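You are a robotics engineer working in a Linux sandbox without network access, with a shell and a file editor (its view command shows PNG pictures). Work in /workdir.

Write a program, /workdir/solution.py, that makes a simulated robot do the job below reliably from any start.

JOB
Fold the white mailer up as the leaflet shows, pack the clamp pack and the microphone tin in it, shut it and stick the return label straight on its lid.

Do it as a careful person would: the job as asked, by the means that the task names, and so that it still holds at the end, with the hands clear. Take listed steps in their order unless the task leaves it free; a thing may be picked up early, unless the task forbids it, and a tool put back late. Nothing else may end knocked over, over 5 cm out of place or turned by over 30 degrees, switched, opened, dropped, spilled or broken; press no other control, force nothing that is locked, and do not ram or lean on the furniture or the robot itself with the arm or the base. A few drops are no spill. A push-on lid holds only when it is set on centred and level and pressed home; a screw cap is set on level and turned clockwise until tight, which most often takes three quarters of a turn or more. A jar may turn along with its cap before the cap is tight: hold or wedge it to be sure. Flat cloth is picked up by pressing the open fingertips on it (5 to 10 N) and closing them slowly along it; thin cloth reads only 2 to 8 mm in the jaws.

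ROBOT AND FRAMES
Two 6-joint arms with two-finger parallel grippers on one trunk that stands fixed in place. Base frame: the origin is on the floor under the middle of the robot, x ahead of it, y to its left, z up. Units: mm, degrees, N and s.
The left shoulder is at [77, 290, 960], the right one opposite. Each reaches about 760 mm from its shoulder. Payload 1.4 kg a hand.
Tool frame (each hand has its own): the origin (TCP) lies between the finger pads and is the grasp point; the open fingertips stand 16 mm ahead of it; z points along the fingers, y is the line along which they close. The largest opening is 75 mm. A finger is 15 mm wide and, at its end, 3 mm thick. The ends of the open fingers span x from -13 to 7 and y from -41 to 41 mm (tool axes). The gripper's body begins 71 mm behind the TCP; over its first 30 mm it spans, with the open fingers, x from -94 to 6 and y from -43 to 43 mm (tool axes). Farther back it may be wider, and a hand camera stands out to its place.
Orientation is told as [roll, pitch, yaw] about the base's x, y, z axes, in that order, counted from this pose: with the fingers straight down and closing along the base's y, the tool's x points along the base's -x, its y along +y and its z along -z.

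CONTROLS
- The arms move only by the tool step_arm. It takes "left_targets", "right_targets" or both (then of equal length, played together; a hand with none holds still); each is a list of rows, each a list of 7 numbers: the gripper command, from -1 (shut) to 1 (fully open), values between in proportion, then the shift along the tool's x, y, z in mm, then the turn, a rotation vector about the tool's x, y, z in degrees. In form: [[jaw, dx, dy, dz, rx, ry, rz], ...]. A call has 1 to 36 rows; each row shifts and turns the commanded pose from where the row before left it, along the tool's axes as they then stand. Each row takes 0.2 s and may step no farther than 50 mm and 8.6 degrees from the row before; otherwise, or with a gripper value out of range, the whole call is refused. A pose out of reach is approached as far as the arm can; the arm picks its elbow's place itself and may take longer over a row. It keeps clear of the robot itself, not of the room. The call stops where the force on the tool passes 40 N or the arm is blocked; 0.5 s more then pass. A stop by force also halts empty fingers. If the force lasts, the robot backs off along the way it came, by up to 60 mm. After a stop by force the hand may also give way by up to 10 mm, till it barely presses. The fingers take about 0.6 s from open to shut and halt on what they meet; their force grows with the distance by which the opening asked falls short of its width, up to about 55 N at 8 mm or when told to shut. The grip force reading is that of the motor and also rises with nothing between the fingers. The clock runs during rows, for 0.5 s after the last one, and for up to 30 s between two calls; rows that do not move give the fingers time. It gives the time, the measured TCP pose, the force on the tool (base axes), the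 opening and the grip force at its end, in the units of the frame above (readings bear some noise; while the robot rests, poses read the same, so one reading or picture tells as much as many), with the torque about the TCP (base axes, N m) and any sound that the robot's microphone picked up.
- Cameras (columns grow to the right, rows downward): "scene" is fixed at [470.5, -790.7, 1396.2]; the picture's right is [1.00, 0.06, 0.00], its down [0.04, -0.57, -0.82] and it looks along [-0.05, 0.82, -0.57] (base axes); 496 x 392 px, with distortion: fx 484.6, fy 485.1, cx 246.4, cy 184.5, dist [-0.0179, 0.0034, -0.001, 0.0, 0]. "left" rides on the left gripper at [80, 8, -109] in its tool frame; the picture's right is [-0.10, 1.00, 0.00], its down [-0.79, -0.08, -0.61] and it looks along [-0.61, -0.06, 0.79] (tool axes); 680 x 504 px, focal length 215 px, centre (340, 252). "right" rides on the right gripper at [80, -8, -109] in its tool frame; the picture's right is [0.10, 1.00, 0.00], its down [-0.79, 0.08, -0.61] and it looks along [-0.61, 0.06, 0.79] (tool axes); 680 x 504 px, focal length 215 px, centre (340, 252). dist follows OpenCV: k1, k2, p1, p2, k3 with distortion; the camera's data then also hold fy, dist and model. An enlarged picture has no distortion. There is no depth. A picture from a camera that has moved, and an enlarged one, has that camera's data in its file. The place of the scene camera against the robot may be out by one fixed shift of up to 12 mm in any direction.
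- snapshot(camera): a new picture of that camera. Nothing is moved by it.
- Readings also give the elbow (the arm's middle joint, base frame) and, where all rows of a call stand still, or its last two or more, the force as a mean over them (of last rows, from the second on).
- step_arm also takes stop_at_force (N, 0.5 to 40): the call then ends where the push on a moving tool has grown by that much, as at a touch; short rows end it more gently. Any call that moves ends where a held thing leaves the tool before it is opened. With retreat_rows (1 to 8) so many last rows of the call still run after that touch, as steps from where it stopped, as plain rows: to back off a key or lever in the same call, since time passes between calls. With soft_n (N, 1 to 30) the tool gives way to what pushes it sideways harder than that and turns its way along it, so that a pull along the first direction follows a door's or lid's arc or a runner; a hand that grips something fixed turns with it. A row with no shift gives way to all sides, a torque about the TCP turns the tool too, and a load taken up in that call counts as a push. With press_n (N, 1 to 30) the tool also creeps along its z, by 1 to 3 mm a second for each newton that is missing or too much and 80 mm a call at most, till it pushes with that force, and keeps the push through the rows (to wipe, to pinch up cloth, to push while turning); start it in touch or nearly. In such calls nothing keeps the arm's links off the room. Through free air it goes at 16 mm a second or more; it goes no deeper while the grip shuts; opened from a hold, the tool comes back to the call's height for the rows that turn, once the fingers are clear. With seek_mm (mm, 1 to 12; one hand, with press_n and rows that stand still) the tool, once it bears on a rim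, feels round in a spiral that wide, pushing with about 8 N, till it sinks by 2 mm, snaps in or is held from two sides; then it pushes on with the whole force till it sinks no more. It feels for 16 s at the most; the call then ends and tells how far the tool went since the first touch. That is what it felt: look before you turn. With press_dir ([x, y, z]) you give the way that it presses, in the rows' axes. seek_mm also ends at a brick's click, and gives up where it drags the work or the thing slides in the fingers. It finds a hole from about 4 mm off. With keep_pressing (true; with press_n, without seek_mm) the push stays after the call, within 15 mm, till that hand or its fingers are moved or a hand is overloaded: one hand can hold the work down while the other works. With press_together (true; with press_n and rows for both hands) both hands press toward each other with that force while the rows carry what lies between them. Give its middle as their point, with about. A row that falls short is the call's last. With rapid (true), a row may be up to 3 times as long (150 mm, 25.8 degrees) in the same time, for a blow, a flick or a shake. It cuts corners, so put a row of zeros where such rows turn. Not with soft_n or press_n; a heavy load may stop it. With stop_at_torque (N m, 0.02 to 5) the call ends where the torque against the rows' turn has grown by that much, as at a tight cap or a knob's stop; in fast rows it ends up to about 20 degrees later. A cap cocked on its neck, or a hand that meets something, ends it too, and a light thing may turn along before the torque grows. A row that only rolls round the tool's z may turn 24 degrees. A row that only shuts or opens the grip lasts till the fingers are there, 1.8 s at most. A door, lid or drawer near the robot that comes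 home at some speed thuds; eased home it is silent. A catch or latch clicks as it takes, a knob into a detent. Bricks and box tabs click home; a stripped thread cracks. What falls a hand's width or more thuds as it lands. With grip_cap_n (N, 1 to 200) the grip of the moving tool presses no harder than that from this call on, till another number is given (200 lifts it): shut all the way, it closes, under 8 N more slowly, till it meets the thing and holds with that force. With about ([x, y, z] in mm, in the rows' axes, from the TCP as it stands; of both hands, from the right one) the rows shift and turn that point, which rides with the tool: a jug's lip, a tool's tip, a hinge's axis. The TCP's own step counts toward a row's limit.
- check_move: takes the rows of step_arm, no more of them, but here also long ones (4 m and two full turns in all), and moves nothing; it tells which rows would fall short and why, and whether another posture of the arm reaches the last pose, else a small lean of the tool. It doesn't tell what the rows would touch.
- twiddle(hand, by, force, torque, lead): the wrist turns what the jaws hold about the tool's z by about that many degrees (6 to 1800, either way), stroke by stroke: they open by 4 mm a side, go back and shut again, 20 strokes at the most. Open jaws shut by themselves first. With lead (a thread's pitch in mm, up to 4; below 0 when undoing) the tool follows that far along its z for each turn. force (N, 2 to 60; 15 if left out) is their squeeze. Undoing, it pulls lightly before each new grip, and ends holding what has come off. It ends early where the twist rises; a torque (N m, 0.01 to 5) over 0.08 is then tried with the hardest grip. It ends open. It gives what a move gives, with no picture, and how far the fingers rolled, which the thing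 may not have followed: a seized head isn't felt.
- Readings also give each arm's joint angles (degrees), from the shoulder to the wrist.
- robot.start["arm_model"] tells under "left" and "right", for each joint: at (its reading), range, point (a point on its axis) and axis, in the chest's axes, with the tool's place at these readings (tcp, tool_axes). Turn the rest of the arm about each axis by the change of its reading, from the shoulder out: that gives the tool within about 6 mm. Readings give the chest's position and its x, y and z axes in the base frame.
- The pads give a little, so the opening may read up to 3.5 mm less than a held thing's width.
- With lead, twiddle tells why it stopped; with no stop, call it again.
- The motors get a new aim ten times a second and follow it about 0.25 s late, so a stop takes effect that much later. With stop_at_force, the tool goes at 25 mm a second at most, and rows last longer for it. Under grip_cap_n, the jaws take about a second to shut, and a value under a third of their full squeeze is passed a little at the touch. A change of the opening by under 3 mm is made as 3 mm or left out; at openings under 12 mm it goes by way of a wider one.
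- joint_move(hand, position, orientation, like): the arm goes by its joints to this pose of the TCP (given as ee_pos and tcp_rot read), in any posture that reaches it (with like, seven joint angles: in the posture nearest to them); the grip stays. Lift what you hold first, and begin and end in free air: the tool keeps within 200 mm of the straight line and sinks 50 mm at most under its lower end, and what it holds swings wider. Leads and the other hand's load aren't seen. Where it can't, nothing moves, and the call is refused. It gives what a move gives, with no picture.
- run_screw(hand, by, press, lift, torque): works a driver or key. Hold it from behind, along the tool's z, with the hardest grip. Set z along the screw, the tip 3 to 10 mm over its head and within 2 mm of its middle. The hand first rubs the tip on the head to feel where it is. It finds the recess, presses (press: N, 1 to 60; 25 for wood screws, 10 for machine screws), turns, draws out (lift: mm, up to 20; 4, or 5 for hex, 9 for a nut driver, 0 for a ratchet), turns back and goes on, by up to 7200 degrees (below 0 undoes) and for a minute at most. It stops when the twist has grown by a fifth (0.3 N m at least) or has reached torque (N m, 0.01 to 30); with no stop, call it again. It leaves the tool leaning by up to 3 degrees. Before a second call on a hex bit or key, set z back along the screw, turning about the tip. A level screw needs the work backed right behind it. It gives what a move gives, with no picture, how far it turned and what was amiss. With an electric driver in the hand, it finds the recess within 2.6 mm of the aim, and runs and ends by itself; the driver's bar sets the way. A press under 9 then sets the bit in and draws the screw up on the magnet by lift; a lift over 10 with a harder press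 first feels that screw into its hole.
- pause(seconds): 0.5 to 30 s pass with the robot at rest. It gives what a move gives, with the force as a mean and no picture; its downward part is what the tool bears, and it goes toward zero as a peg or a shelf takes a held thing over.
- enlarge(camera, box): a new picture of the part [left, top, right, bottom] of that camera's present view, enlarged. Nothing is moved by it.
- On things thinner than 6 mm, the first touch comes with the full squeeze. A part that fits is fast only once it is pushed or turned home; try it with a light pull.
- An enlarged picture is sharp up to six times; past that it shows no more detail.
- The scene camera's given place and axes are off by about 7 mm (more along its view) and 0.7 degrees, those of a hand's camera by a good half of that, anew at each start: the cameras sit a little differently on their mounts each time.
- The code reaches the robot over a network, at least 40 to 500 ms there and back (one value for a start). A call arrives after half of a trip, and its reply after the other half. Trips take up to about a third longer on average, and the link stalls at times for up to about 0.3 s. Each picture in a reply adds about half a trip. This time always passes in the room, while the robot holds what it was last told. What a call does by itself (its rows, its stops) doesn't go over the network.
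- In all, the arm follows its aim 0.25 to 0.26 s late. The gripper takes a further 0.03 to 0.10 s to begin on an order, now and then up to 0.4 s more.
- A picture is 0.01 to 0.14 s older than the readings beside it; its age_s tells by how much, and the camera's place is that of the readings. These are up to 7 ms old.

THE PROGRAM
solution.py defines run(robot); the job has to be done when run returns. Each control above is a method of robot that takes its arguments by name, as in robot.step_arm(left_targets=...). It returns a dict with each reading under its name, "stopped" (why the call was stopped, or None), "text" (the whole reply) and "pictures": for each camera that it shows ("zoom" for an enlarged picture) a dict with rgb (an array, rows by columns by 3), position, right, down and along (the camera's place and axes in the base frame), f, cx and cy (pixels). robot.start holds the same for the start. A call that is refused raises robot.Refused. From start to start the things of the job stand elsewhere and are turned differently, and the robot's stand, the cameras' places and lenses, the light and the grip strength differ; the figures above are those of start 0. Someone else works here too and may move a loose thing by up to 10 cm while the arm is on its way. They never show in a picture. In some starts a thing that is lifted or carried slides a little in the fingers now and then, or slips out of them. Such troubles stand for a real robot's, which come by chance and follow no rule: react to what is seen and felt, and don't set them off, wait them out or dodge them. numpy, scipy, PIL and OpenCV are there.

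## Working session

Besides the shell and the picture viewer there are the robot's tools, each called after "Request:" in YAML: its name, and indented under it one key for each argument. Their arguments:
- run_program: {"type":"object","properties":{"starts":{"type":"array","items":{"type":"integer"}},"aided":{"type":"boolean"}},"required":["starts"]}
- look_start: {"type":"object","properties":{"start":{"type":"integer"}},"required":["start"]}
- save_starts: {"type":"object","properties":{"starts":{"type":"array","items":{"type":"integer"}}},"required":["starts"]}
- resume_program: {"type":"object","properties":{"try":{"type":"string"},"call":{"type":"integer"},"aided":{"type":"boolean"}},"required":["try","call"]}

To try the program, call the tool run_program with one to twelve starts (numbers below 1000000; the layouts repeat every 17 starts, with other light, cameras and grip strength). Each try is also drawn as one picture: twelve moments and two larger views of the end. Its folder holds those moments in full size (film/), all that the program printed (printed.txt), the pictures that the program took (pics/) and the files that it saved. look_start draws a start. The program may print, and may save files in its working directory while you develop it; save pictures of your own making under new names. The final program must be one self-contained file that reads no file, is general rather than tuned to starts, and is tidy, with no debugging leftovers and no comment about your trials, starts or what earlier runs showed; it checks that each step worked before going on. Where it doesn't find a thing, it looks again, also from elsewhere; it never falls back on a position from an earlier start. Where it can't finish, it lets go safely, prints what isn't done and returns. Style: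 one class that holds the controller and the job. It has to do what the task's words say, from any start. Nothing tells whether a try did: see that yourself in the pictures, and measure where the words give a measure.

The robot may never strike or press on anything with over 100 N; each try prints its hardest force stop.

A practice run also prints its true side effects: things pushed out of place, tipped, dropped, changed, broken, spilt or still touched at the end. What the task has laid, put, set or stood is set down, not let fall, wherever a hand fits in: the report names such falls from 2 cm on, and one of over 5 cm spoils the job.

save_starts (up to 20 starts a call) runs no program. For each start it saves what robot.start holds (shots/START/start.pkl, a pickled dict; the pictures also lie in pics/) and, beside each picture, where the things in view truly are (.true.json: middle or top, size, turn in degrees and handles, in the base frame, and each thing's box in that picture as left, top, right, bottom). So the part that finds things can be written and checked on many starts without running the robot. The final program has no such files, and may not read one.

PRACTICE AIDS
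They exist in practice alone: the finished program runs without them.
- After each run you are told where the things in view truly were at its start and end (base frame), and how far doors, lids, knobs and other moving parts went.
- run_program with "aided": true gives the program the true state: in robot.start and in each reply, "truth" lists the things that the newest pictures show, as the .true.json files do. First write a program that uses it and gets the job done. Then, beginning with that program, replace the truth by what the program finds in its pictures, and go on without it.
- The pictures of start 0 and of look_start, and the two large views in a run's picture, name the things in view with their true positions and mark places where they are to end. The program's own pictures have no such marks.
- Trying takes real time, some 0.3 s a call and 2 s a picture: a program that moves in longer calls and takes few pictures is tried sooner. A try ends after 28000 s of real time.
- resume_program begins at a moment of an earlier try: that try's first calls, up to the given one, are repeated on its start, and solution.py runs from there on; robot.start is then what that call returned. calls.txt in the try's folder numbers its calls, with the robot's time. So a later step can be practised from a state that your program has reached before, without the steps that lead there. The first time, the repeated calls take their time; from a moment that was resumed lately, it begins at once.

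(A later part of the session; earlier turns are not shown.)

```bash
cd /workdir; wc -l dev/*.py; cat dev/core.py
```

```text
     2 dev/all.py
    76 dev/base.py
    17 dev/common.py
   426 dev/core.py
   111 dev/devtools.py
    15 dev/e1.py
    21 dev/e10.py
    33 dev/e11.py
    36 dev/e12.py
    19 dev/e13.py
    11 dev/e14.py
    23 dev/e15.py
     7 dev/e16.py
    22 dev/e17.py
    10 dev/e18.py
    36 dev/e19.py
    27 dev/e2.py
    11 dev/e20.py
    17 dev/e21.py
    26 dev/e22.py
     4 dev/e23.py
     7 dev/e24.py
    12 dev/e25.py
    12 dev/e26.py
    11 dev/e27.py
     5 dev/e28.py
     6 dev/e29.py
    29 dev/e3.py
     6 dev/e30.py
    20 dev/e31.py
     9 dev/e32.py
    17 dev/e33.py
    13 dev/e34.py
    19 dev/e35.py
    18 dev/e36.py
    11 dev/e37.py
     9 dev/e38.py
     8 dev/e39.py
    12 dev/e4.py
     3 dev/e40.py
    11 dev/e41.py
    19 dev/e42.py
    19 dev/e43.py
    20 dev/e5.py
    33 dev/e6.py
    17 dev/e7.py
    20 dev/e8.py
    20 dev/e9.py
    68 dev/flat.py
   432 dev/fold.py
   402 dev/fold_076.py
   402 dev/fold_078.py
   399 dev/fold_firm.py
   256 dev/fold_q.py
   273 dev/fold_q5.py
   228 dev/fold_w.py
   262 dev/job.py
    44 dev/kin.py
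   125 dev/plan.py
    90 dev/see.py
  4317 total
import re
from functools import partial
from itertools import product

import numpy as np
import cv2
from scipy.ndimage import distance_transform_edt
from scipy.optimize import least_squares
from scipy.spatial.transform import Rotation

HANDS = ('left', 'right')
SIDE = {'left': 1, 'right': -1}
OTHER = {'left': 'right', 'right': 'left'}
JOINTS = [0, 1, 3, 4, 5, 6]
DOWN = np.diag([-1.0, 1.0, -1.0])
TIP = np.array([1.0, 0.0, 16.0])
STIFFNESS = np.array([80.0, 80.0, 80.0, 10.0, 10.0, 10.0])
TABLE = 740.0
CARD = 3.0
OPEN = 75.0
LID_TOP = 58.0
PACKING_LEAN = 29.0
HALF_OUTLINE = [(260.3, 0), (260.3, 46), (258.8, 53.5), (254, 61.2), (246.5, 66.1), (239, 67.6), (210, 67.6), (209.5, 73.1),
                (202.5, 73.2), (185.5, 120.4), (154.2, 120.4), (141.4, 112.6), (130.8, 104.6), (122.1, 96.1), (116, 87.3),
                (113, 80.2), (107, 81.3), (105.6, 102.7), (91.3, 127.6), (59.2, 127.7), (55, 123.6), (53.3, 123.6), (53.3, 141.4),
                (49.1, 141.8), (45.9, 202.5), (10.3, 202.5), (7.8, 205.6), (-7.8, 205.6), (-10.3, 202.5), (-45.9, 202.5),
                (-49.1, 141.8), (-53.3, 141.4), (-53.3, 123.6), (-55, 123.6), (-59.2, 127.7), (-91.3, 127.6), (-105.6, 102.7),
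                (-107, 81.3), (-109, 80.8), (-109, 11), (-103.4, 9.4), (-99.4, 5.4), (-98, 0)]
OUTLINE = np.array(HALF_OUTLINE + [(u, -v) for u, v in HALF_OUTLINE[-2:0:-1]])

UP = np.array([0.0, 0.0, 1.0])
CELL = 3.0
MAP = np.stack(np.meshgrid(np.arange(60, 820, CELL), np.arange(-570, 571, CELL), TABLE, indexing='ij'), -1)[:, :, 0]

# The panels of the blank, lying flat: u runs from the front wall to the lid and v to the left.
# name: (the panel that it hangs on, a point of its crease, the way it extends from there, its outline)
PANELS = {
    'base': (None, (0, 0), (0, 0), [(51.4, 83.3), (-51.4, 83.3), (-51.4, -83.3), (51.4, -83.3)]),
    'front': ('base', (-51.4, 0), (-1, 0), [(-51.4, 80.8), (-109, 80.8), (-109, -80.8), (-51.4, -80.8)]),
    'back': ('base', (51.4, 0), (1, 0), [(108.6, 80.8), (51.4, 80.8), (51.4, -80.8), (108.6, -80.8)]),
    'lid': ('back', (108.6, 0), (1, 0), [(208.5, 73.1), (108.6, 73.1), (108.6, -73.1), (208.5, -73.1)]),
    'flap': ('lid', (208.5, 0), (1, 0), [(260.3, 46), (254, 61.2), (239, 67.6), (208.5, 67.6), (208.5, -67.6), (239, -67.6),
                                         (254, -61.2), (260.3, -46)])}
for hand, side in SIDE.items():
    for name, parent, crease, outline in (
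            ('front ear', 'front', 80, [(-55, 80), (-55, 124), (-59.2, 127.7), (-91.3, 127.6), (-105.6, 102.7), (-107, 80)]),
            ('back ear', 'back', 80, [(107, 80), (105.6, 102.7), (91.3, 127.6), (59.2, 127.7), (55, 124), (55, 80)]),
            ('outer', 'base', 83.3, [(53.3, 83.3), (53.3, 140.3), (-53.3, 140.3), (-53.3, 83.3)]),
            ('top', hand + ' outer', 140.3, [(49.1, 140.3), (49.1, 147.1), (-49.1, 147.1), (-49.1, 140.3)]),
< truncated lines 174-270 >
..._tcp_rot'], degrees=True).as_matrix() @ DOWN
        return np.array(self.state[hand + '_ee_pos']), R

    def corrected(self, hand, p, R, q, offset):
        """The true TCP pose that belongs to a pose and joint angles as they are read."""
        p0, R0 = self.chain(hand, q)[:2]
        p1, R1 = self.chain(hand, q + offset)[:2]
        return p + p1 - p0, R1 @ R0.T @ R

    def tip(self, hand):
        """The true pose of the point between the fingertips."""
        p, R = self.corrected(hand, *self.reading(hand), self.joints(hand), self.offset[hand])
        return p + R @ TIP, R

    # ---------------------------------------------------------------- motion

    def track(self, hand, poses, step, swing):
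        """The TCP commands, row by row, that take the fingertips through these true poses, or None.

        A pose is a place and an orientation; the force and torque that the tips are to exert and the opening may follow.
        """
        p0, R0, W0 = self.goal[hand]
        jaw0 = self.jaw[hand]
        q = self.joints(hand) + self.offset[hand]
        out = []
        for pose in poses:
            p1, R1, W1 = self.full(pose)
            jaw1 = pose[3] if len(pose) > 3 else jaw0
            w = turn_of(R0.T @ R1)
            rows = np.linalg.norm(w) / swing + np.linalg.norm(W1 - W0) / 5
            n = max(1, int(np.ceil(max(rows, np.linalg.norm(p1 - p0) / step))))
            for s in np.arange(1, n + 1) / n:
                p, R, W = p0 + s * (p1 - p0), R0 @ turn(*(s * w)), W0 + s * (W1 - W0)
                q, miss = self.solve(hand, p - R @ TIP, R, q)
                points, axes = self.chain(hand, q)[2:]
                torques = np.cross(axes, (p - points) / 1000) @ W[:3] + axes @ W[3:]
                aim = q - self.offset[hand] + np.degrees(torques / STIFFNESS)
                if miss > 1.0 or self.margin(hand, aim) < 1.0:
                    return None
                out.append((*self.chain(hand, aim)[:2], jaw0 + s * (jaw1 - jaw0)))
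            p0, R0, W0, jaw0 = p1, R1, W1, jaw1
        return out

    @staticmethod
    def full(pose):
        load = pose[2] if len(pose) > 2 else []
        return np.array(pose[0], float), pose[1], np.r_[load, np.zeros(6 - len(load))]

    def rows(self, aims, longest=1):
        """The rows that take the hands' commands through a list of aims, and for each row the aim that it leads to."""
        rows, index, command = {h: [] for h in aims[0]}, [], dict(self.command)
        for k, aim in enumerate(aims):
            steps = {h: (p - command[h][0], turn_of(command[h][1].T @ R)) for h, (p, R, _) in aim.items()}
            parts = 1 + int(max(max(np.linalg.norm(d) / 48, np.linalg.norm(w) / 8.5) for d, w in steps.values()) / longest)
            for h, (d, w) in steps.items():
                for i in range(parts):
                    R = command[h][1] @ turn(*(w * i / parts))
                    row = np.r_[np.clip(aim[h][2] / 37.5 - 1, -1, 1), R.T @ d / parts, w / parts]
                    rows[h].append([round(float(x), 5) for x in row])
                command[h] = aim[h][:2]
            index += [k] * parts
        return rows, index

    def reaches(self, hand, poses):
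        aims = self.track(hand, poses, 40, 8)
        if aims is None:
            return False
        rows = self.rows([{hand: aim} for aim in aims[::-1 - len(aims) // 36][::-1]], longest=100)[0]
        return 'short' not in self.robot.check_move(**{hand + '_targets': rows[hand]})['text']

    def move(self, left=None, right=None, jaw=None, step=30.0, swing=7.0, rest=0, **options):
        """Take the fingertips of one hand or both through lists of true poses; raises RuntimeError if they are stopped."""
        paths = {h: poses for h, poses in zip(HANDS, (left, right)) if poses is not None}
        self.jaw.update(jaw or {})
        tracks = {h: self.track(h, poses, step, swing) for h, poses in paths.items()}
        if any(t is None for t in tracks.values()):
            raise RuntimeError('a pose is out of reach')
        still = {h: (*self.command[h], self.jaw[h]) for h in HANDS}
        aims = [{h: t[min(k, len(t) - 1)] if t else still[h] for h, t in tracks.items()}
                for k in range(max(map(len, tracks.values())) + rest)]
        goals = {**self.goal, **{h: self.full(path[-1]) for h, path in paths.items() if path}}
        while aims:
            rows, index = self.rows(aims)
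            done = index[36] if len(index) > 36 else len(aims)
            self.state = self.robot.step_arm(**{h + '_targets': r[:np.searchsorted(index, done)] for h, r in rows.items()}, **options)
            self.clicks += 'click' in self.state['text']
            stop = self.state['stopped'] or ''.join(re.findall('.*out of reach.*', self.state['text']))
            if not stop:
                for h, (p, R, width) in aims[done - 1].items():
                    self.command[h], self.jaw[h] = (p, R), width
                aims = aims[done:]
                continue
            row = re.search(r'row (\d+)', stop)
            done = index[min(int(row.group(1)), len(index)) - 1] if row else 0
            for h in HANDS if self.state['stopped'] else rows:
                self.command[h], self.goal[h] = self.reading(h), self.full(self.tip(h))
                self.jaw[h] = aims[done].get(h, still[h])[2]
            if 'left the tool' not in stop:
                raise RuntimeError(stop)
            aims = [{**still, **aim} for aim in aims[done:]]
        self.goal = goals

    def go(self, hand, *poses, jaw=None, **options):
        self.move(**{hand: list(poses)}, jaw=None if jaw is None else {hand: jaw}, **options)

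    def settle(self, hand, p, R, within=1.0, tries=3):
        """Bring the fingertips to a pose in free air, making up for the joints' friction."""
        for _ in range(tries):
            error = p - self.tip(hand)[0]
            if np.linalg.norm(error) < within:
                break
            self.go(hand, (self.goal[hand][0] + error, R), rest=1)

    def touch(self, hand, p, R, load):
        """The end of a path that comes gently onto a surface at p and then leans on it with this load."""
        load = self.full((p, R, load))[2]
        way = unit(load[:3])
        return ([(p - d * way, R) for d in (14, 9, 6, 4, 2, 0)] + [(p, R, load * f / np.linalg.norm(load[:3])) for f in (1, 2, 3, 3)]
                + [(p, R, load)])

    def force(self, hand):
        return np.array(self.state[hand + '_ft_force'])

    def at(self, u, v, z):
        """The place in the room of a point in the mailer's frame, z above the table."""
        return self.box_p + self.box_R @ np.array([u, v, z], float)

    def local(self, p):
        return self.box_R.T @ (p - self.box_p)

    # ---------------------------------------------------------------- cameras

    @staticmethod
    def given_camera(picture):
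        axes = np.c_[picture['right'], picture['down'], picture['along']]
        return np.array(picture['position']), Rotation.from_matrix(axes).as_matrix()

    def camera(self, hand):
        p, R = self.tip(hand)
        return p + R @ (self.mount[hand][0] - TIP), R @ self.mount[hand][1]

    def look(self, camera, box=None):
        """A new picture, with the camera's pose as well as it is known."""
        if box is None:
            reply = self.robot.snapshot(camera=camera)
        else:
            reply = self.robot.enlarge(camera=camera, box=[int(round(b)) for b in box])
        picture = dict(next(iter(reply['pictures'].values())), camera=camera)
        picture['p'], picture['R'] = self.given_camera(picture)
        if camera != 'scene':
            picture['p'], picture['R'] = self.camera(camera)
        self.on_look(camera, picture, reply)
        return picture

    @staticmethod
    def project(picture, points):
        X = (np.asarray(points, float) - picture['p']) @ picture['R']
        return np.array([picture['cx'], picture['cy']]) + picture['f'] * X[..., :2] / np.maximum(X[..., 2:], 1.0)

    @staticmethod
    def sample(image, uv):
        uv = (uv - 0.5).astype(np.float32)
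        return cv2.remap(image, uv[..., 0], uv[..., 1], cv2.INTER_LINEAR, borderMode=cv2.BORDER_CONSTANT,
                         borderValue=(np.nan,) * 4)

    @staticmethod
    def rim_points(outline, step=6.0):
        """Points along a closed outline, with their outward normals."""
        points, normals = [], []
        for a, b in zip(outline, np.roll(outline, -1, 0)):
            length = np.linalg.norm(b - a)
            if length >= 7:
                t = (b - a) / length
                n = max(1, int((length - 4) / step))
                for s in (np.arange(n) + 0.5) / n * (length - 4) + 2:
                    points.append(a + t * s)
                    normals.append([t[1], -t[0]])
        return np.array(points), np.array(normals)

    def fit_blank(self, picture, reaches=(30, 20, 12, 6, 4, 3, 3)):
        """The pose of the flat blank in the camera's axes, from its outline, and the number of points that fit."""
        R, t = picture['R'].T @ self.box_R, picture['R'].T @ (self.box_p - picture['p'])
        rgb = cv2.GaussianBlur(picture['rgb'].astype(np.float32), (0, 0), 0.7)
        rim, normal = self.rim_points(OUTLINE)
        outward = np.c_[normal, np.zeros(len(rim))]
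        f, centre = picture['f'], np.array([picture['cx'], picture['cy']])

        def pixel(X):
            return centre + f * X[:, :2] / np.maximum(X[:, 2:], 1.0)

        for reach in reaches:
            facing = (((-R.T @ t)[:2] - rim) * normal).sum(1) > 0
            P = np.c_[rim, np.where(facing, 0.0, CARD)]
            X = P @ R.T + t
            uv = pixel(X)
            n = (pixel(X + np.cross([0, 0, 1], outward) @ R.T) - uv) @ np.array([[0, -1], [1, 0]])
            n *= (np.sign(((pixel(X + outward @ R.T) - uv) * n).sum(1)) / (np.linalg.norm(n, axis=1) + 1e-9))[:, None]
            s = np.arange(-reach - 3, reach + 3.01, 0.5)
            strip = self.sample(rgb, uv[:, None] + s[None, :, None] * n[:, None])
            red, blue = strip[..., 0], strip[..., 2]
            fall = np.nan_to_num(blue[:, 4:-8] - blue[:, 8:-4])
            inside, outside = blue[:, :-12], blue[:, 12:]
            valid = (outside < 0.5 * inside) & (outside < 0.62 * red[:, 12:]) & (inside > 0.55 * red[:, :-12]) & (inside > 50)
            k = (fall * valid * np.exp(-0.5 * (s[6:-6] / reach) ** 2)).argmax(1)
            i = np.arange(len(k))
            good = (fall[i, k] * valid[i, k] > 15) & (X[:, 2] > 20) & (k > 0) & (k < fall.shape[1] - 1)
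            if good.sum() < 20:
                return R, t, 0
            k = np.clip(k, 1, fall.shape[1] - 2)
            a, b, c = fall[i, k - 1], fall[i, k], fall[i, k + 1]
            shift = s[6:-6][k] + 0.5 * np.clip(0.5 * (a - c) / np.minimum(a - 2 * b + c, -1e-3), -1, 1)
            seen, n, P = (uv + n * shift[:, None])[good], n[good], P[good]
            for _ in range(6):
                X = P @ R.T + t
                r = ((seen - pixel(X)) * n).sum(1)
                g = f * np.c_[n / X[:, 2:], -(n * X[:, :2]).sum(1) / X[:, 2] ** 2]
                J = np.c_[np.cross(X, g), g]
                w = 1 / (1 + (r / max(0.5, reach / 6)) ** 2)
                dx = np.linalg.solve(J.T @ (J * w[:, None]) + np.diag([1e3] * 3 + [1e-2] * 3), J.T @ (w * r))
                M = Rotation.from_rotvec(dx[:3]).as_matrix()
                R, t = M @ R, M @ t + dx[3:]
        return R, t, int((np.abs(r) < 1).sum())

    # ---------------------------------------------------------------- calibration

    def stance(self, hand, p, lean=0.0, side=0.0, roll=0.0):
        """An orientation whose fingers lean away from the shoulder by `lean` and point to the left by `side`."""
        away = p - self.arm[hand]['point'][0]
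        return turn(z=np.degrees(np.arctan2(away[1], away[0]))) @ turn(side, -lean) @ turn(z=roll) @ DOWN

    def park(self, hand):
        return np.array([250.0, 330.0 * SIDE[hand], 985.0]), DOWN

    def calibrate(self):
        """Find the joints' offsets, the hand cameras' mounts and the blank's pose from views of the blank, and map the table."""
        views = []
        middle = np.clip(self.box_p, [320, -40, TABLE], [440, 40, TABLE])
        for h in HANDS:
            s = SIDE[h]
            for u, v, z, lean, side, roll in ((-20, 90, 130, 5, 0, 20), (10, 20, 120, 25, -15, -70), (0, 40, 90, 15, 20, -85),
                                              (0, 90, 100, 0, 0, 0), (30, 30, 130, 30, 0, 10), (30, 20, 90, 20, -15, 75),
                                              (20, 70, 110, 10, 15, 85), (0, 20, 80, 15, 0, 30)):
                p = middle + [u, s * v, z]
                poses = ((p, self.stance(h, p, lean + more, s * side, s * roll)) for more in (0, 8, 16))
                pose = next((pose for pose in poses if self.reaches(h, [pose])), None)
                if pose:
                    self.go(h, pose, jaw=0, rest=1)
                    picture = self.look(h)
                    R, t, n = self.fit_blank(picture)
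                    if n > 60:
                        views.append((picture, *self.reading(h), self.joints(h), R, t))
            self.go(h, self.park(h), step=40)
        self.views.append((self.box_p, self.box_R, views))

        def errors(x):
            out = [x[:24] * np.tile([1.5] * 3 + [0.6] * 3 + [0.2] * 3 + [1.5] * 3, 2), 0.02 * x[24:]]
            for h, y in zip(HANDS, (x[:12], x[12:24])):
                self.offset[h] = y[:6] + [0, 0, 0.7, -1.6, 0, 0]
                self.mount[h] = (self.given_mount[h][0] + y[6:9], turn(*y[9:]) @ self.given_mount[h][1])
            for (box_p, box_R, views), y in zip(self.views, x[24:].reshape(-1, 3)):
                self.box_p, self.box_R = box_p + [y[0], y[1], 0], turn(z=y[2]) @ box_R
                for picture, p, R, q, R_seen, t_seen in views:
                    h = picture['camera']
                    p, R = self.corrected(h, p, R, q, self.offset[h])
                    M = self.box_R @ R_seen.T @ (R @ self.mount[h][1]).T
                    out.append(np.r_[self.box_p - M @ R @ (self.mount[h][0] + self.mount[h][1] @ t_seen) - p, 3 * turn_of(M)])
                    picture['R'] = self.box_R @ R_seen.T
                    picture['p'] = self.box_p - picture['R'] @ t_seen
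            return np.concatenate(out)

        fit = least_squares(errors, np.zeros(24 + 3 * len(self.views)), loss='soft_l1', f_scale=2.0)
        self.log('calibrated on %d views to %.1f mm' % (len(views), np.std(errors(fit.x)[len(fit.x):])), fit.x)
        for h in HANDS:
            self.goal[h] = self.full(self.tip(h))
        self.survey([view[0] for view in views] + [self.look(h) for h in HANDS])

    def facing(self, fingers, camera):
        """The orientation with the fingers along one direction and the camera toward another (mailer's axes)."""
        z = unit(fingers)
        x = unit(camera - (camera @ z) * z)
        return self.box_R @ np.c_[x, np.cross(z, x), z]
```

```bash
cd /workdir; cat dev/see.py; cat dev/devtools.py; cat dev/all.py; cat mk.py; cat show.py; cat tmp/load.py
```

```text
    # ---------------------------------------------------------------- the table from above

    def tones(self, picture):
        """The picture's colours as shares of the card's, and where it shows card and where wood."""
        rgb = cv2.GaussianBlur(picture['rgb'].astype(np.float32), (0, 0), 0.8) / self.white[picture['camera']]
        coolness = (rgb[..., 2] + 0.02) / (rgb[..., 0] + 0.02)
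        return rgb, (rgb.min(2) > 0.5) & (coolness > 0.75), coolness < 0.55

    def from_above(self, picture, image, height=0.0):
        """What an image of this picture's size shows of each cell of the map, at a height above the table."""
        return np.nan_to_num(self.sample(image.astype(np.float32), self.project(picture, MAP + height * UP)))

    @staticmethod
    def stencil(outline, size):
        cells = np.zeros((2 * size + 1, 2 * size + 1), np.uint8)
        return cv2.fillPoly(cells, [np.round(8 * (outline[:, ::-1] / CELL + size)).astype(np.int32)], 1, shift=3)

    def find_blank(self, pictures):
        """Find the flat blank anywhere on the table; returns how well it matches, 1 being a perfect match."""
        votes = seen = 0
        for picture in pictures:
            _, card, wood = self.tones(picture)
            votes, seen = votes + self.from_above(picture, 1.0 * card - wood), seen + self.from_above(picture, card | wood)
        size, best = 100, -1.0
        votes = np.pad(votes / np.maximum(seen, 1), size)
        for yaw in range(-180, 180, 3):
            inside = self.stencil(OUTLINE @ turn(z=yaw)[:2, :2].T, size)
            around = cv2.dilate(inside, np.ones((21, 21), np.uint8)) - inside
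            match = cv2.matchTemplate(votes, np.float32(inside / inside.sum() - around / around.sum()) / 2, cv2.TM_CCORR)
            if match.max() > best:
                best, self.box_p, self.box_R = match.max(), MAP[np.unravel_index(match.argmax(), match.shape)], turn(z=yaw)
        return best

    def survey(self, pictures):
        """Map how far each spot of the table is from its edges and from other things than the flat blank."""
        blank = OUTLINE @ self.box_R[:2, :2].T + self.box_p[:2] - MAP[0, 0, :2]
        free = cv2.fillPoly(np.zeros(MAP.shape[:2], np.uint8), [np.int32(blank[:, ::-1] / CELL)], 1)
        free |= sum(self.from_above(picture, self.tones(picture)[2]) for picture in pictures) > 0.5
        free = cv2.morphologyEx(free, cv2.MORPH_CLOSE, np.ones((3, 3), np.uint8))
        _, parts, sizes, _ = cv2.connectedComponentsWithStats(1 - free)
        free[sizes[parts, cv2.CC_STAT_AREA] < 150] = 1
        _, parts, sizes, _ = cv2.connectedComponentsWithStats(cv2.morphologyEx(free, cv2.MORPH_OPEN, np.ones((9, 9), np.uint8)))
        free = parts == 1 + sizes[1:, cv2.CC_STAT_AREA].argmax()
        self.room = CELL * (distance_transform_edt(free) - distance_transform_edt(~free))

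    def place_for(self, x, y, back=261, left=206, right=206, hand=()):
        """The place nearest to (x, y) with room for the blank, as far as it extends to each side, and for a hand at these spots."""
        shifts = np.stack(np.meshgrid(np.arange(342 - x, 70, CELL), np.arange(-75, 76, CELL)), -1).reshape(-1, 2)

        def room(spots):
            cells = np.round((shifts[:, None] + spots + [x, y] - MAP[0, 0, :2]) / CELL).astype(int)
            return self.room[tuple(np.clip(cells, 0, np.array(self.room.shape) - 1).transpose(2, 0, 1))].min(1)

        worth = np.minimum(room(self.rim_points(np.clip(OUTLINE, [-52, -right], [back, left]))[0]), 15)
        self.note = worth.copy()
        if hand:
            worth += 0.6 * np.minimum(room(np.array(hand)), 10)
        best = (worth - 0.15 * np.linalg.norm(shifts * [1.5, 1], axis=1)).argmax()
        self.note = self.note[best]
        return np.r_[shifts[best] + [x, y], TABLE]

    def locate_blank(self):
        """Find the flat blank from the parked hands."""
        for h in HANDS:
            self.go(h, self.park(h), jaw=0, step=40, rest=1)
        pictures = [self.look(camera) for camera in (*HANDS, 'scene')]
        match = self.find_blank(pictures)
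        self.log('blank', match, self.box_p, turn_of(self.box_R)[2])
        if match < 0.45:
            raise RuntimeError('the blank is not to be seen')
        if self.views:
            self.see(HANDS)

    # ---------------------------------------------------------------- the mailer as it is folded

    def look_at(self, camera, points):
        """A picture that is enlarged to these points, as far as they are in view."""
        view = dict(self.lens[camera])
        if camera in HANDS:
            view['p'], view['R'] = self.camera(camera)
        size = view['size']
        uv = np.clip(self.project(view, points), 0, size)
        half = size / 2 * np.clip((np.ptp(uv, axis=0) / size).max() + 0.06, 0.2, 1)
        middle = np.clip((uv.min(0) + uv.max(0)) / 2, half, size - half)
        return self.look(camera, np.r_[middle - half, middle + half])

    def corners(self):
        frames = {panel: self.frame(panel, self.angle) for panel in PANELS}
        return np.array([self.at(*(R @ [u, v, CARD / 2] + t)) for panel, (R, t) in frames.items() for u, v in PANELS[panel][3]])

import pickle, base64, zlib, time
np.set_printoptions(precision=1, suppress=True, linewidth=200)
SHORT={'front':'F','back':'B','lid':'lid','flap':'flap','left front ear':'LFe','right front ear':'RFe','left back ear':'LBe','right back ear':'RBe','left outer':'Lo','right outer':'Ro','left top':'Lt','right top':'Rt','left inner':'Li','right inner':'Ri','left wing':'Lw','right wing':'Rw'}
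HIST=[]; SNAP={}; PICS=[]; LINES=[]
def plain(k): return k.replace('white mailer ','').replace(' wall top',' top').replace(' wall','').replace('tuck ','').replace('lid wing','wing')
class Dev(MailerJob):
    aided=('see','thing','label')
    def __init__(s, robot):
        s.ncall=0; s.tag=''; s.known={}
        class W:
            def __getattr__(w, n):
                a=getattr(robot,n)
                if n in ('start','Refused'): return a
                def f(**k):
                    s.ncall+=1; r=a(**k)
                    if r.get('truth') is not None: s.truth=r['truth']
                    for line in r['text'].split('\n'):
                        if n!='check_move' and any(x in line for x in ('sound','heard','click','stopped','reach','thud')): s.log('   !',s.ncall,line[:130])
                    return r
                return f
        st=dict(robot.start)
        if 'arm_model' not in st or 'left' not in st.get('pictures',{}) or st['time']>0:
            s.robot=W(); s.state=st; s.truth=st.get('truth'); return
        super().__init__(W()); s.truth=st.get('truth')
    def log(s,*a): LINES.append(' '.join(str(x) for x in a))
    def on_look(s, camera, picture, reply):
        pic={k:v for k,v in picture.items() if k!='rgb'}; pic['jpg']=cv2.imencode('.jpg',picture['rgb'][...,::-1],[cv2.IMWRITE_JPEG_QUALITY,96,cv2.IMWRITE_JPEG_SAMPLING_FACTOR,cv2.IMWRITE_JPEG_SAMPLING_FACTOR_444])[1]
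        PICS.append(dict(tag=s.tag,call=s.ncall,cam=camera,pic=pic,truth=reply.get('truth'),box=(s.box_p,s.box_R),tips={h:s.tip(h) for h in HANDS},jaw={h:s.state[h+'_grip_width'] for h in HANDS},q={h:s.joints(h) for h in HANDS},ang=dict(s.angle),gauge=getattr(s,'gauge',None),grips=list(s.grips)))
    def move(s,*a,**k):
        try: super().move(*a,**k)
        finally:
            s.snap(); HIST.append(dict(call=s.ncall,r=None,cmd=dict(s.command),goal=dict(s.goal),state={k:v for k,v in s.state.items() if k not in ('pictures','truth')}))
    def T(s): return {plain(t['name']):t for t in s.truth or []}
    def ang(s):
        T=s.T(); o=' '.join(f"{v}={T[k]['now']:.0f}" for k,v in SHORT.items() if k in T and abs(T[k]['now'])>0.6)
        if 'white mailer' in T: c,y,t=s.true_box(); c=s.local(c); o+=f" |box {c[0]:.0f},{c[1]:.0f},{c[2]:.0f} y{(y-turn_of(s.box_R)[2]+90)%180-90:.0f} t{t}"
        return o
    def say(s, tag, *hands):
        o=f'{s.ncall:3d} {tag}'
        for h in hands:
            f=lambda a,d=0:','.join(f'{x:.{d}f}' for x in a); t=s.local(s.tip(h)[0])
            o+=f" {h[0].upper()}({f(t)}) d({f(s.local(s.goal[h][0])-t)}) r({f(s.box_R.T@turn_of(s.goal[h][1]@s.tip(h)[1].T))}) F({f(s.box_R.T@s.force(h))}) w{s.state[h+'_grip_width']:.0f}"
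        if tag[0]=='>': o+=f' @{s.box_p[0]:.0f},{s.box_p[1]:.0f},{turn_of(s.box_R)[2]:.0f}'
        s.log(o,s.ang()); s.snap()
    def zoom(s, P, half, tag='', cam='scene'):
        s.tag=tag; return s.look_at(cam,P+half*np.r_[np.eye(3),-np.eye(3)])
    def gauged(s,p): g=getattr(s,'gauge',(0,A(0,0,0))); return turn(z=g[0])@np.array(p,float)+g[1]
    def true_box(s):
        m=s.T()['white mailer']; return s.gauged(m['centre']),m['yaw']+90+getattr(s,'gauge',(0,))[0],m['tilt']
    def calibrate(s):
        s.tag='cal'; super().calibrate(); T={}
        for p in PICS[-3:]: T.update({t['name']:t for t in p['truth'] or []})
        if 'white mailer' in T:
            m=T['white mailer']; d=(turn_of(s.box_R)[2]-m['yaw']-90+90)%180-90; s.gauge=(d,np.r_[(s.box_p-turn(z=d)@np.array(m['centre']))[:2],0]); s.log('gauge %.1f'%d,s.box_p[:2]-m['centre'][:2])
        s.roomz=zlib.compress(np.clip(s.room,-99,99).astype(np.int8).tobytes()); s.snap()
    def gather(s,n):
        T={}
        for p in PICS[-n:]: T.update({plain(t['name']):t for t in p['truth'] or []})
        s.truth=list(T.values()) or s.truth
    def see(s,hands,*doubtful):
        hands=[hands] if isinstance(hands,str) else list(hands); s.tag='see '+','.join(hands)+':'+','.join(doubtful)
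        if 'see' not in s.aided: super().see(hands,*doubtful); s.gather(len(hands)); s.snap(); return
        for c in (*HANDS,'scene'): s.look_at(c,s.corners())
        s.gather(3); T=s.T()
        if 'white mailer' in T: c,yaw,_=s.true_box(); y=turn_of(s.box_R)[2]; s.box_R=turn(z=y+(yaw-y+90)%180-90); s.box_p=np.r_[c[:2],740.]
        for k,v in T.items():
            if 'now' in v: s.angle[k]=v['now']
        s.log('   (not listed:',[k for k in doubtful if k not in T],')') if any(k not in T for k in doubtful) else 0; s.snap()
    def find_thing(s,hand,name,near=None):
        s.tag='thing '+name
        if 'thing' not in s.aided: return super().find_thing(hand,name,near)
        if near is None: s.go(hand,(A(400,300,900),turn(y=-20)@DOWN),jaw=0,rest=1); s.look(hand); s.look('scene'); s.gather(2)
        else: s.look_at(hand,near+60*np.r_[np.eye(3),-np.eye(3)])
        t=s.T()[{'tin':'microphone tin','pack':'clamp pack'}[name]]; s.log('  ',t); return np.r_[s.gauged(t['centre'])[:2],t['foot_top_z'][1]-1.],t['yaw']+s.gauge[0]
    def holds_thing(s,hand,name):
        s.tag='in '+name
        if 'thing' not in s.aided: return super().holds_thing(hand,name)
        s.look_at(hand,s.corners()); t=s.T().get({'tin':'microphone tin','pack':'clamp pack'}[name]); s.log('   in',t and s.local(s.gauged(t['centre']))); return True
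    def find_label(s,hand):
        s.tag='label'
        if 'label' not in s.aided: return super().find_label(hand)
        s.go(hand,(A(390,-320,940),turn(y=-15)@DOWN),jaw=0,rest=1); s.look('scene'); s.look(hand); s.gather(2)
        t=s.T()['return label']; s.log('  ',t); return s.gauged(t['centre']),turn(z=(t['yaw']+180)%180-90+s.gauge[0])
    def held_label(s,hand):
        s.tag='held'
        if 'label' not in s.aided: return super().held_label(hand)
        for c in (hand,'scene',OTHER[hand]): s.look_at(c,s.tip(hand)[0]+85*np.r_[np.eye(3),-np.eye(3)])
        s.gather(3); t=s.T()['return label']; d=s.local(s.gauged(t['centre']))-s.local(s.tip(hand)[0]); s.log('   held',d,t['yaw'],t['tilt'])
        return np.hypot(d[0],d[2])+42.5,d[1],(t['yaw']+s.gauge[0]-turn_of(s.box_R)[2]+180)%180-90
    def snap(s):
        d={k:v for k,v in s.__dict__.items() if k not in ('robot','state','truth','views','room','roomz')}
        d['grips']={h:getattr(b,'__name__','by_ear') for h,b in s.grips.items()}
        d['state']={k:v for k,v in s.state.items() if k not in ('pictures','truth','arm_model')}
        SNAP[s.ncall]=(zlib.compress(pickle.dumps(d)),getattr(s,'roomz',None))
    def restore(s,mark):
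        d,s.roomz=mark; s.__dict__.update(pickle.loads(zlib.decompress(d))); s.views=[]
        s.grips={h:getattr(s,b) for h,b in s.grips.items()}
        if s.roomz: s.room=np.frombuffer(zlib.decompress(s.roomz),np.int8).reshape(MAP.shape[:2]).astype(float)
def run(robot):
    s=Dev(robot)
    try:
        if MARK: s.restore(pickle.loads(base64.b64decode(MARK)))
        experiment(s)
    except Exception as e:
        import traceback; s.log('ERR',e,[f'{f.name}:{f.lineno}' for f in traceback.extract_tb(e.__traceback__)][2:])
    finally:
        pickle.dump((PICS,s.white),open('log.pkl','wb')); pickle.dump(SNAP,open('snap.pkl','wb')); pickle.dump((HIST,s.arm),open('hist.pkl','wb')); open('lines.txt','w').write('\n'.join(LINES)+'\n')
def sd(a): return np.sin(np.radians(a))
def cd(a): return np.cos(np.radians(a))
A=lambda *a: np.array(a,float)
def experiment(s):
    s.work()
import sys,base64,glob,pickle
# mk.py exp.py [run:call]
src=''.join(open('/workdir/dev/'+f).read() for f in ('core.py','see.py','fold.py','job.py','devtools.py'))
mark=b''
if len(sys.argv)>2:
    r,c=sys.argv[2].split(':'); d=sorted(glob.glob('/workdir/runs/'+r+'*'))[-1]; S=pickle.load(open(d+'/snap.pkl','rb')); mark=pickle.dumps(S[int(c)])
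src+=f'\nMARK={base64.b64encode(mark).decode()!r}\n'+open(sys.argv[1]).read()
compile(src,'solution.py','exec'); open('/workdir/solution.py','w').write(src)
import sys,glob,pickle,cv2,numpy as np
# show.py run a-b[,c-d] [cams lrs] [cols]: montage of the logged pictures with calls in these ranges
d=sorted(glob.glob('/workdir/runs/'+sys.argv[1].strip('-')+'*'))[-1]
L=pickle.load(open(d+'/log.pkl','rb'))[0]; cams=sys.argv[3] if len(sys.argv)>3 else 'lrs'
rg=[[int(x) for x in r.split('-')] for r in sys.argv[2].split(',')]
sel=[i for i,p in enumerate(L) if any(r[0]<=p['call']<=r[-1] for r in rg) and p['cam'][0] in cams]
n=len(sel); cols=int(sys.argv[4]) if len(sys.argv)>4 else (3 if n<=9 else 4 if n<=16 else 5); w=min(520,1560//cols); h=int(w*0.75)
ims=[]
for i in sel:
    im=cv2.resize(cv2.imdecode(L[i]['pic']['jpg'],1),(w,h),interpolation=cv2.INTER_AREA); im=(255*(im/255.)**0.8).astype(np.uint8)
    cv2.putText(im,f"c{L[i]['call']} {L[i]['cam'][0]} {L[i]['tag'][-22:]}",(5,16),0,0.5,(0,255,0),2); ims.append(im)
while len(ims)%cols and n>cols: ims.append(np.zeros_like(ims[0]))
cv2.imwrite('/workdir/tmp/a.jpg',np.vstack([np.hstack(ims[k:k+cols]) for k in range(0,len(ims),cols)])); print(d,n)
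import pickle,sys,glob
exec(''.join(open('/workdir/dev/'+f).read() for f in ('core.py','see.py','fold.py','job.py','devtools.py'))+'\nMARK=""\n')
def folder(run): return sorted(glob.glob('/workdir/runs/'+run+'*'))[-1]
def load(run,call=None):
    S=pickle.load(open(folder(run)+'/snap.pkl','rb')); s=Dev.__new__(Dev); s.restore(S[max(k for k in S if k<=(call or 9999))]); s.truth=None; return s
def pics(run):
    P=pickle.load(open(folder(run)+'/log.pkl','rb'))[0]
    for p in P: p['pic']['rgb']=cv2.imdecode(p['pic']['jpg'],1)[...,::-1]
    return P
```

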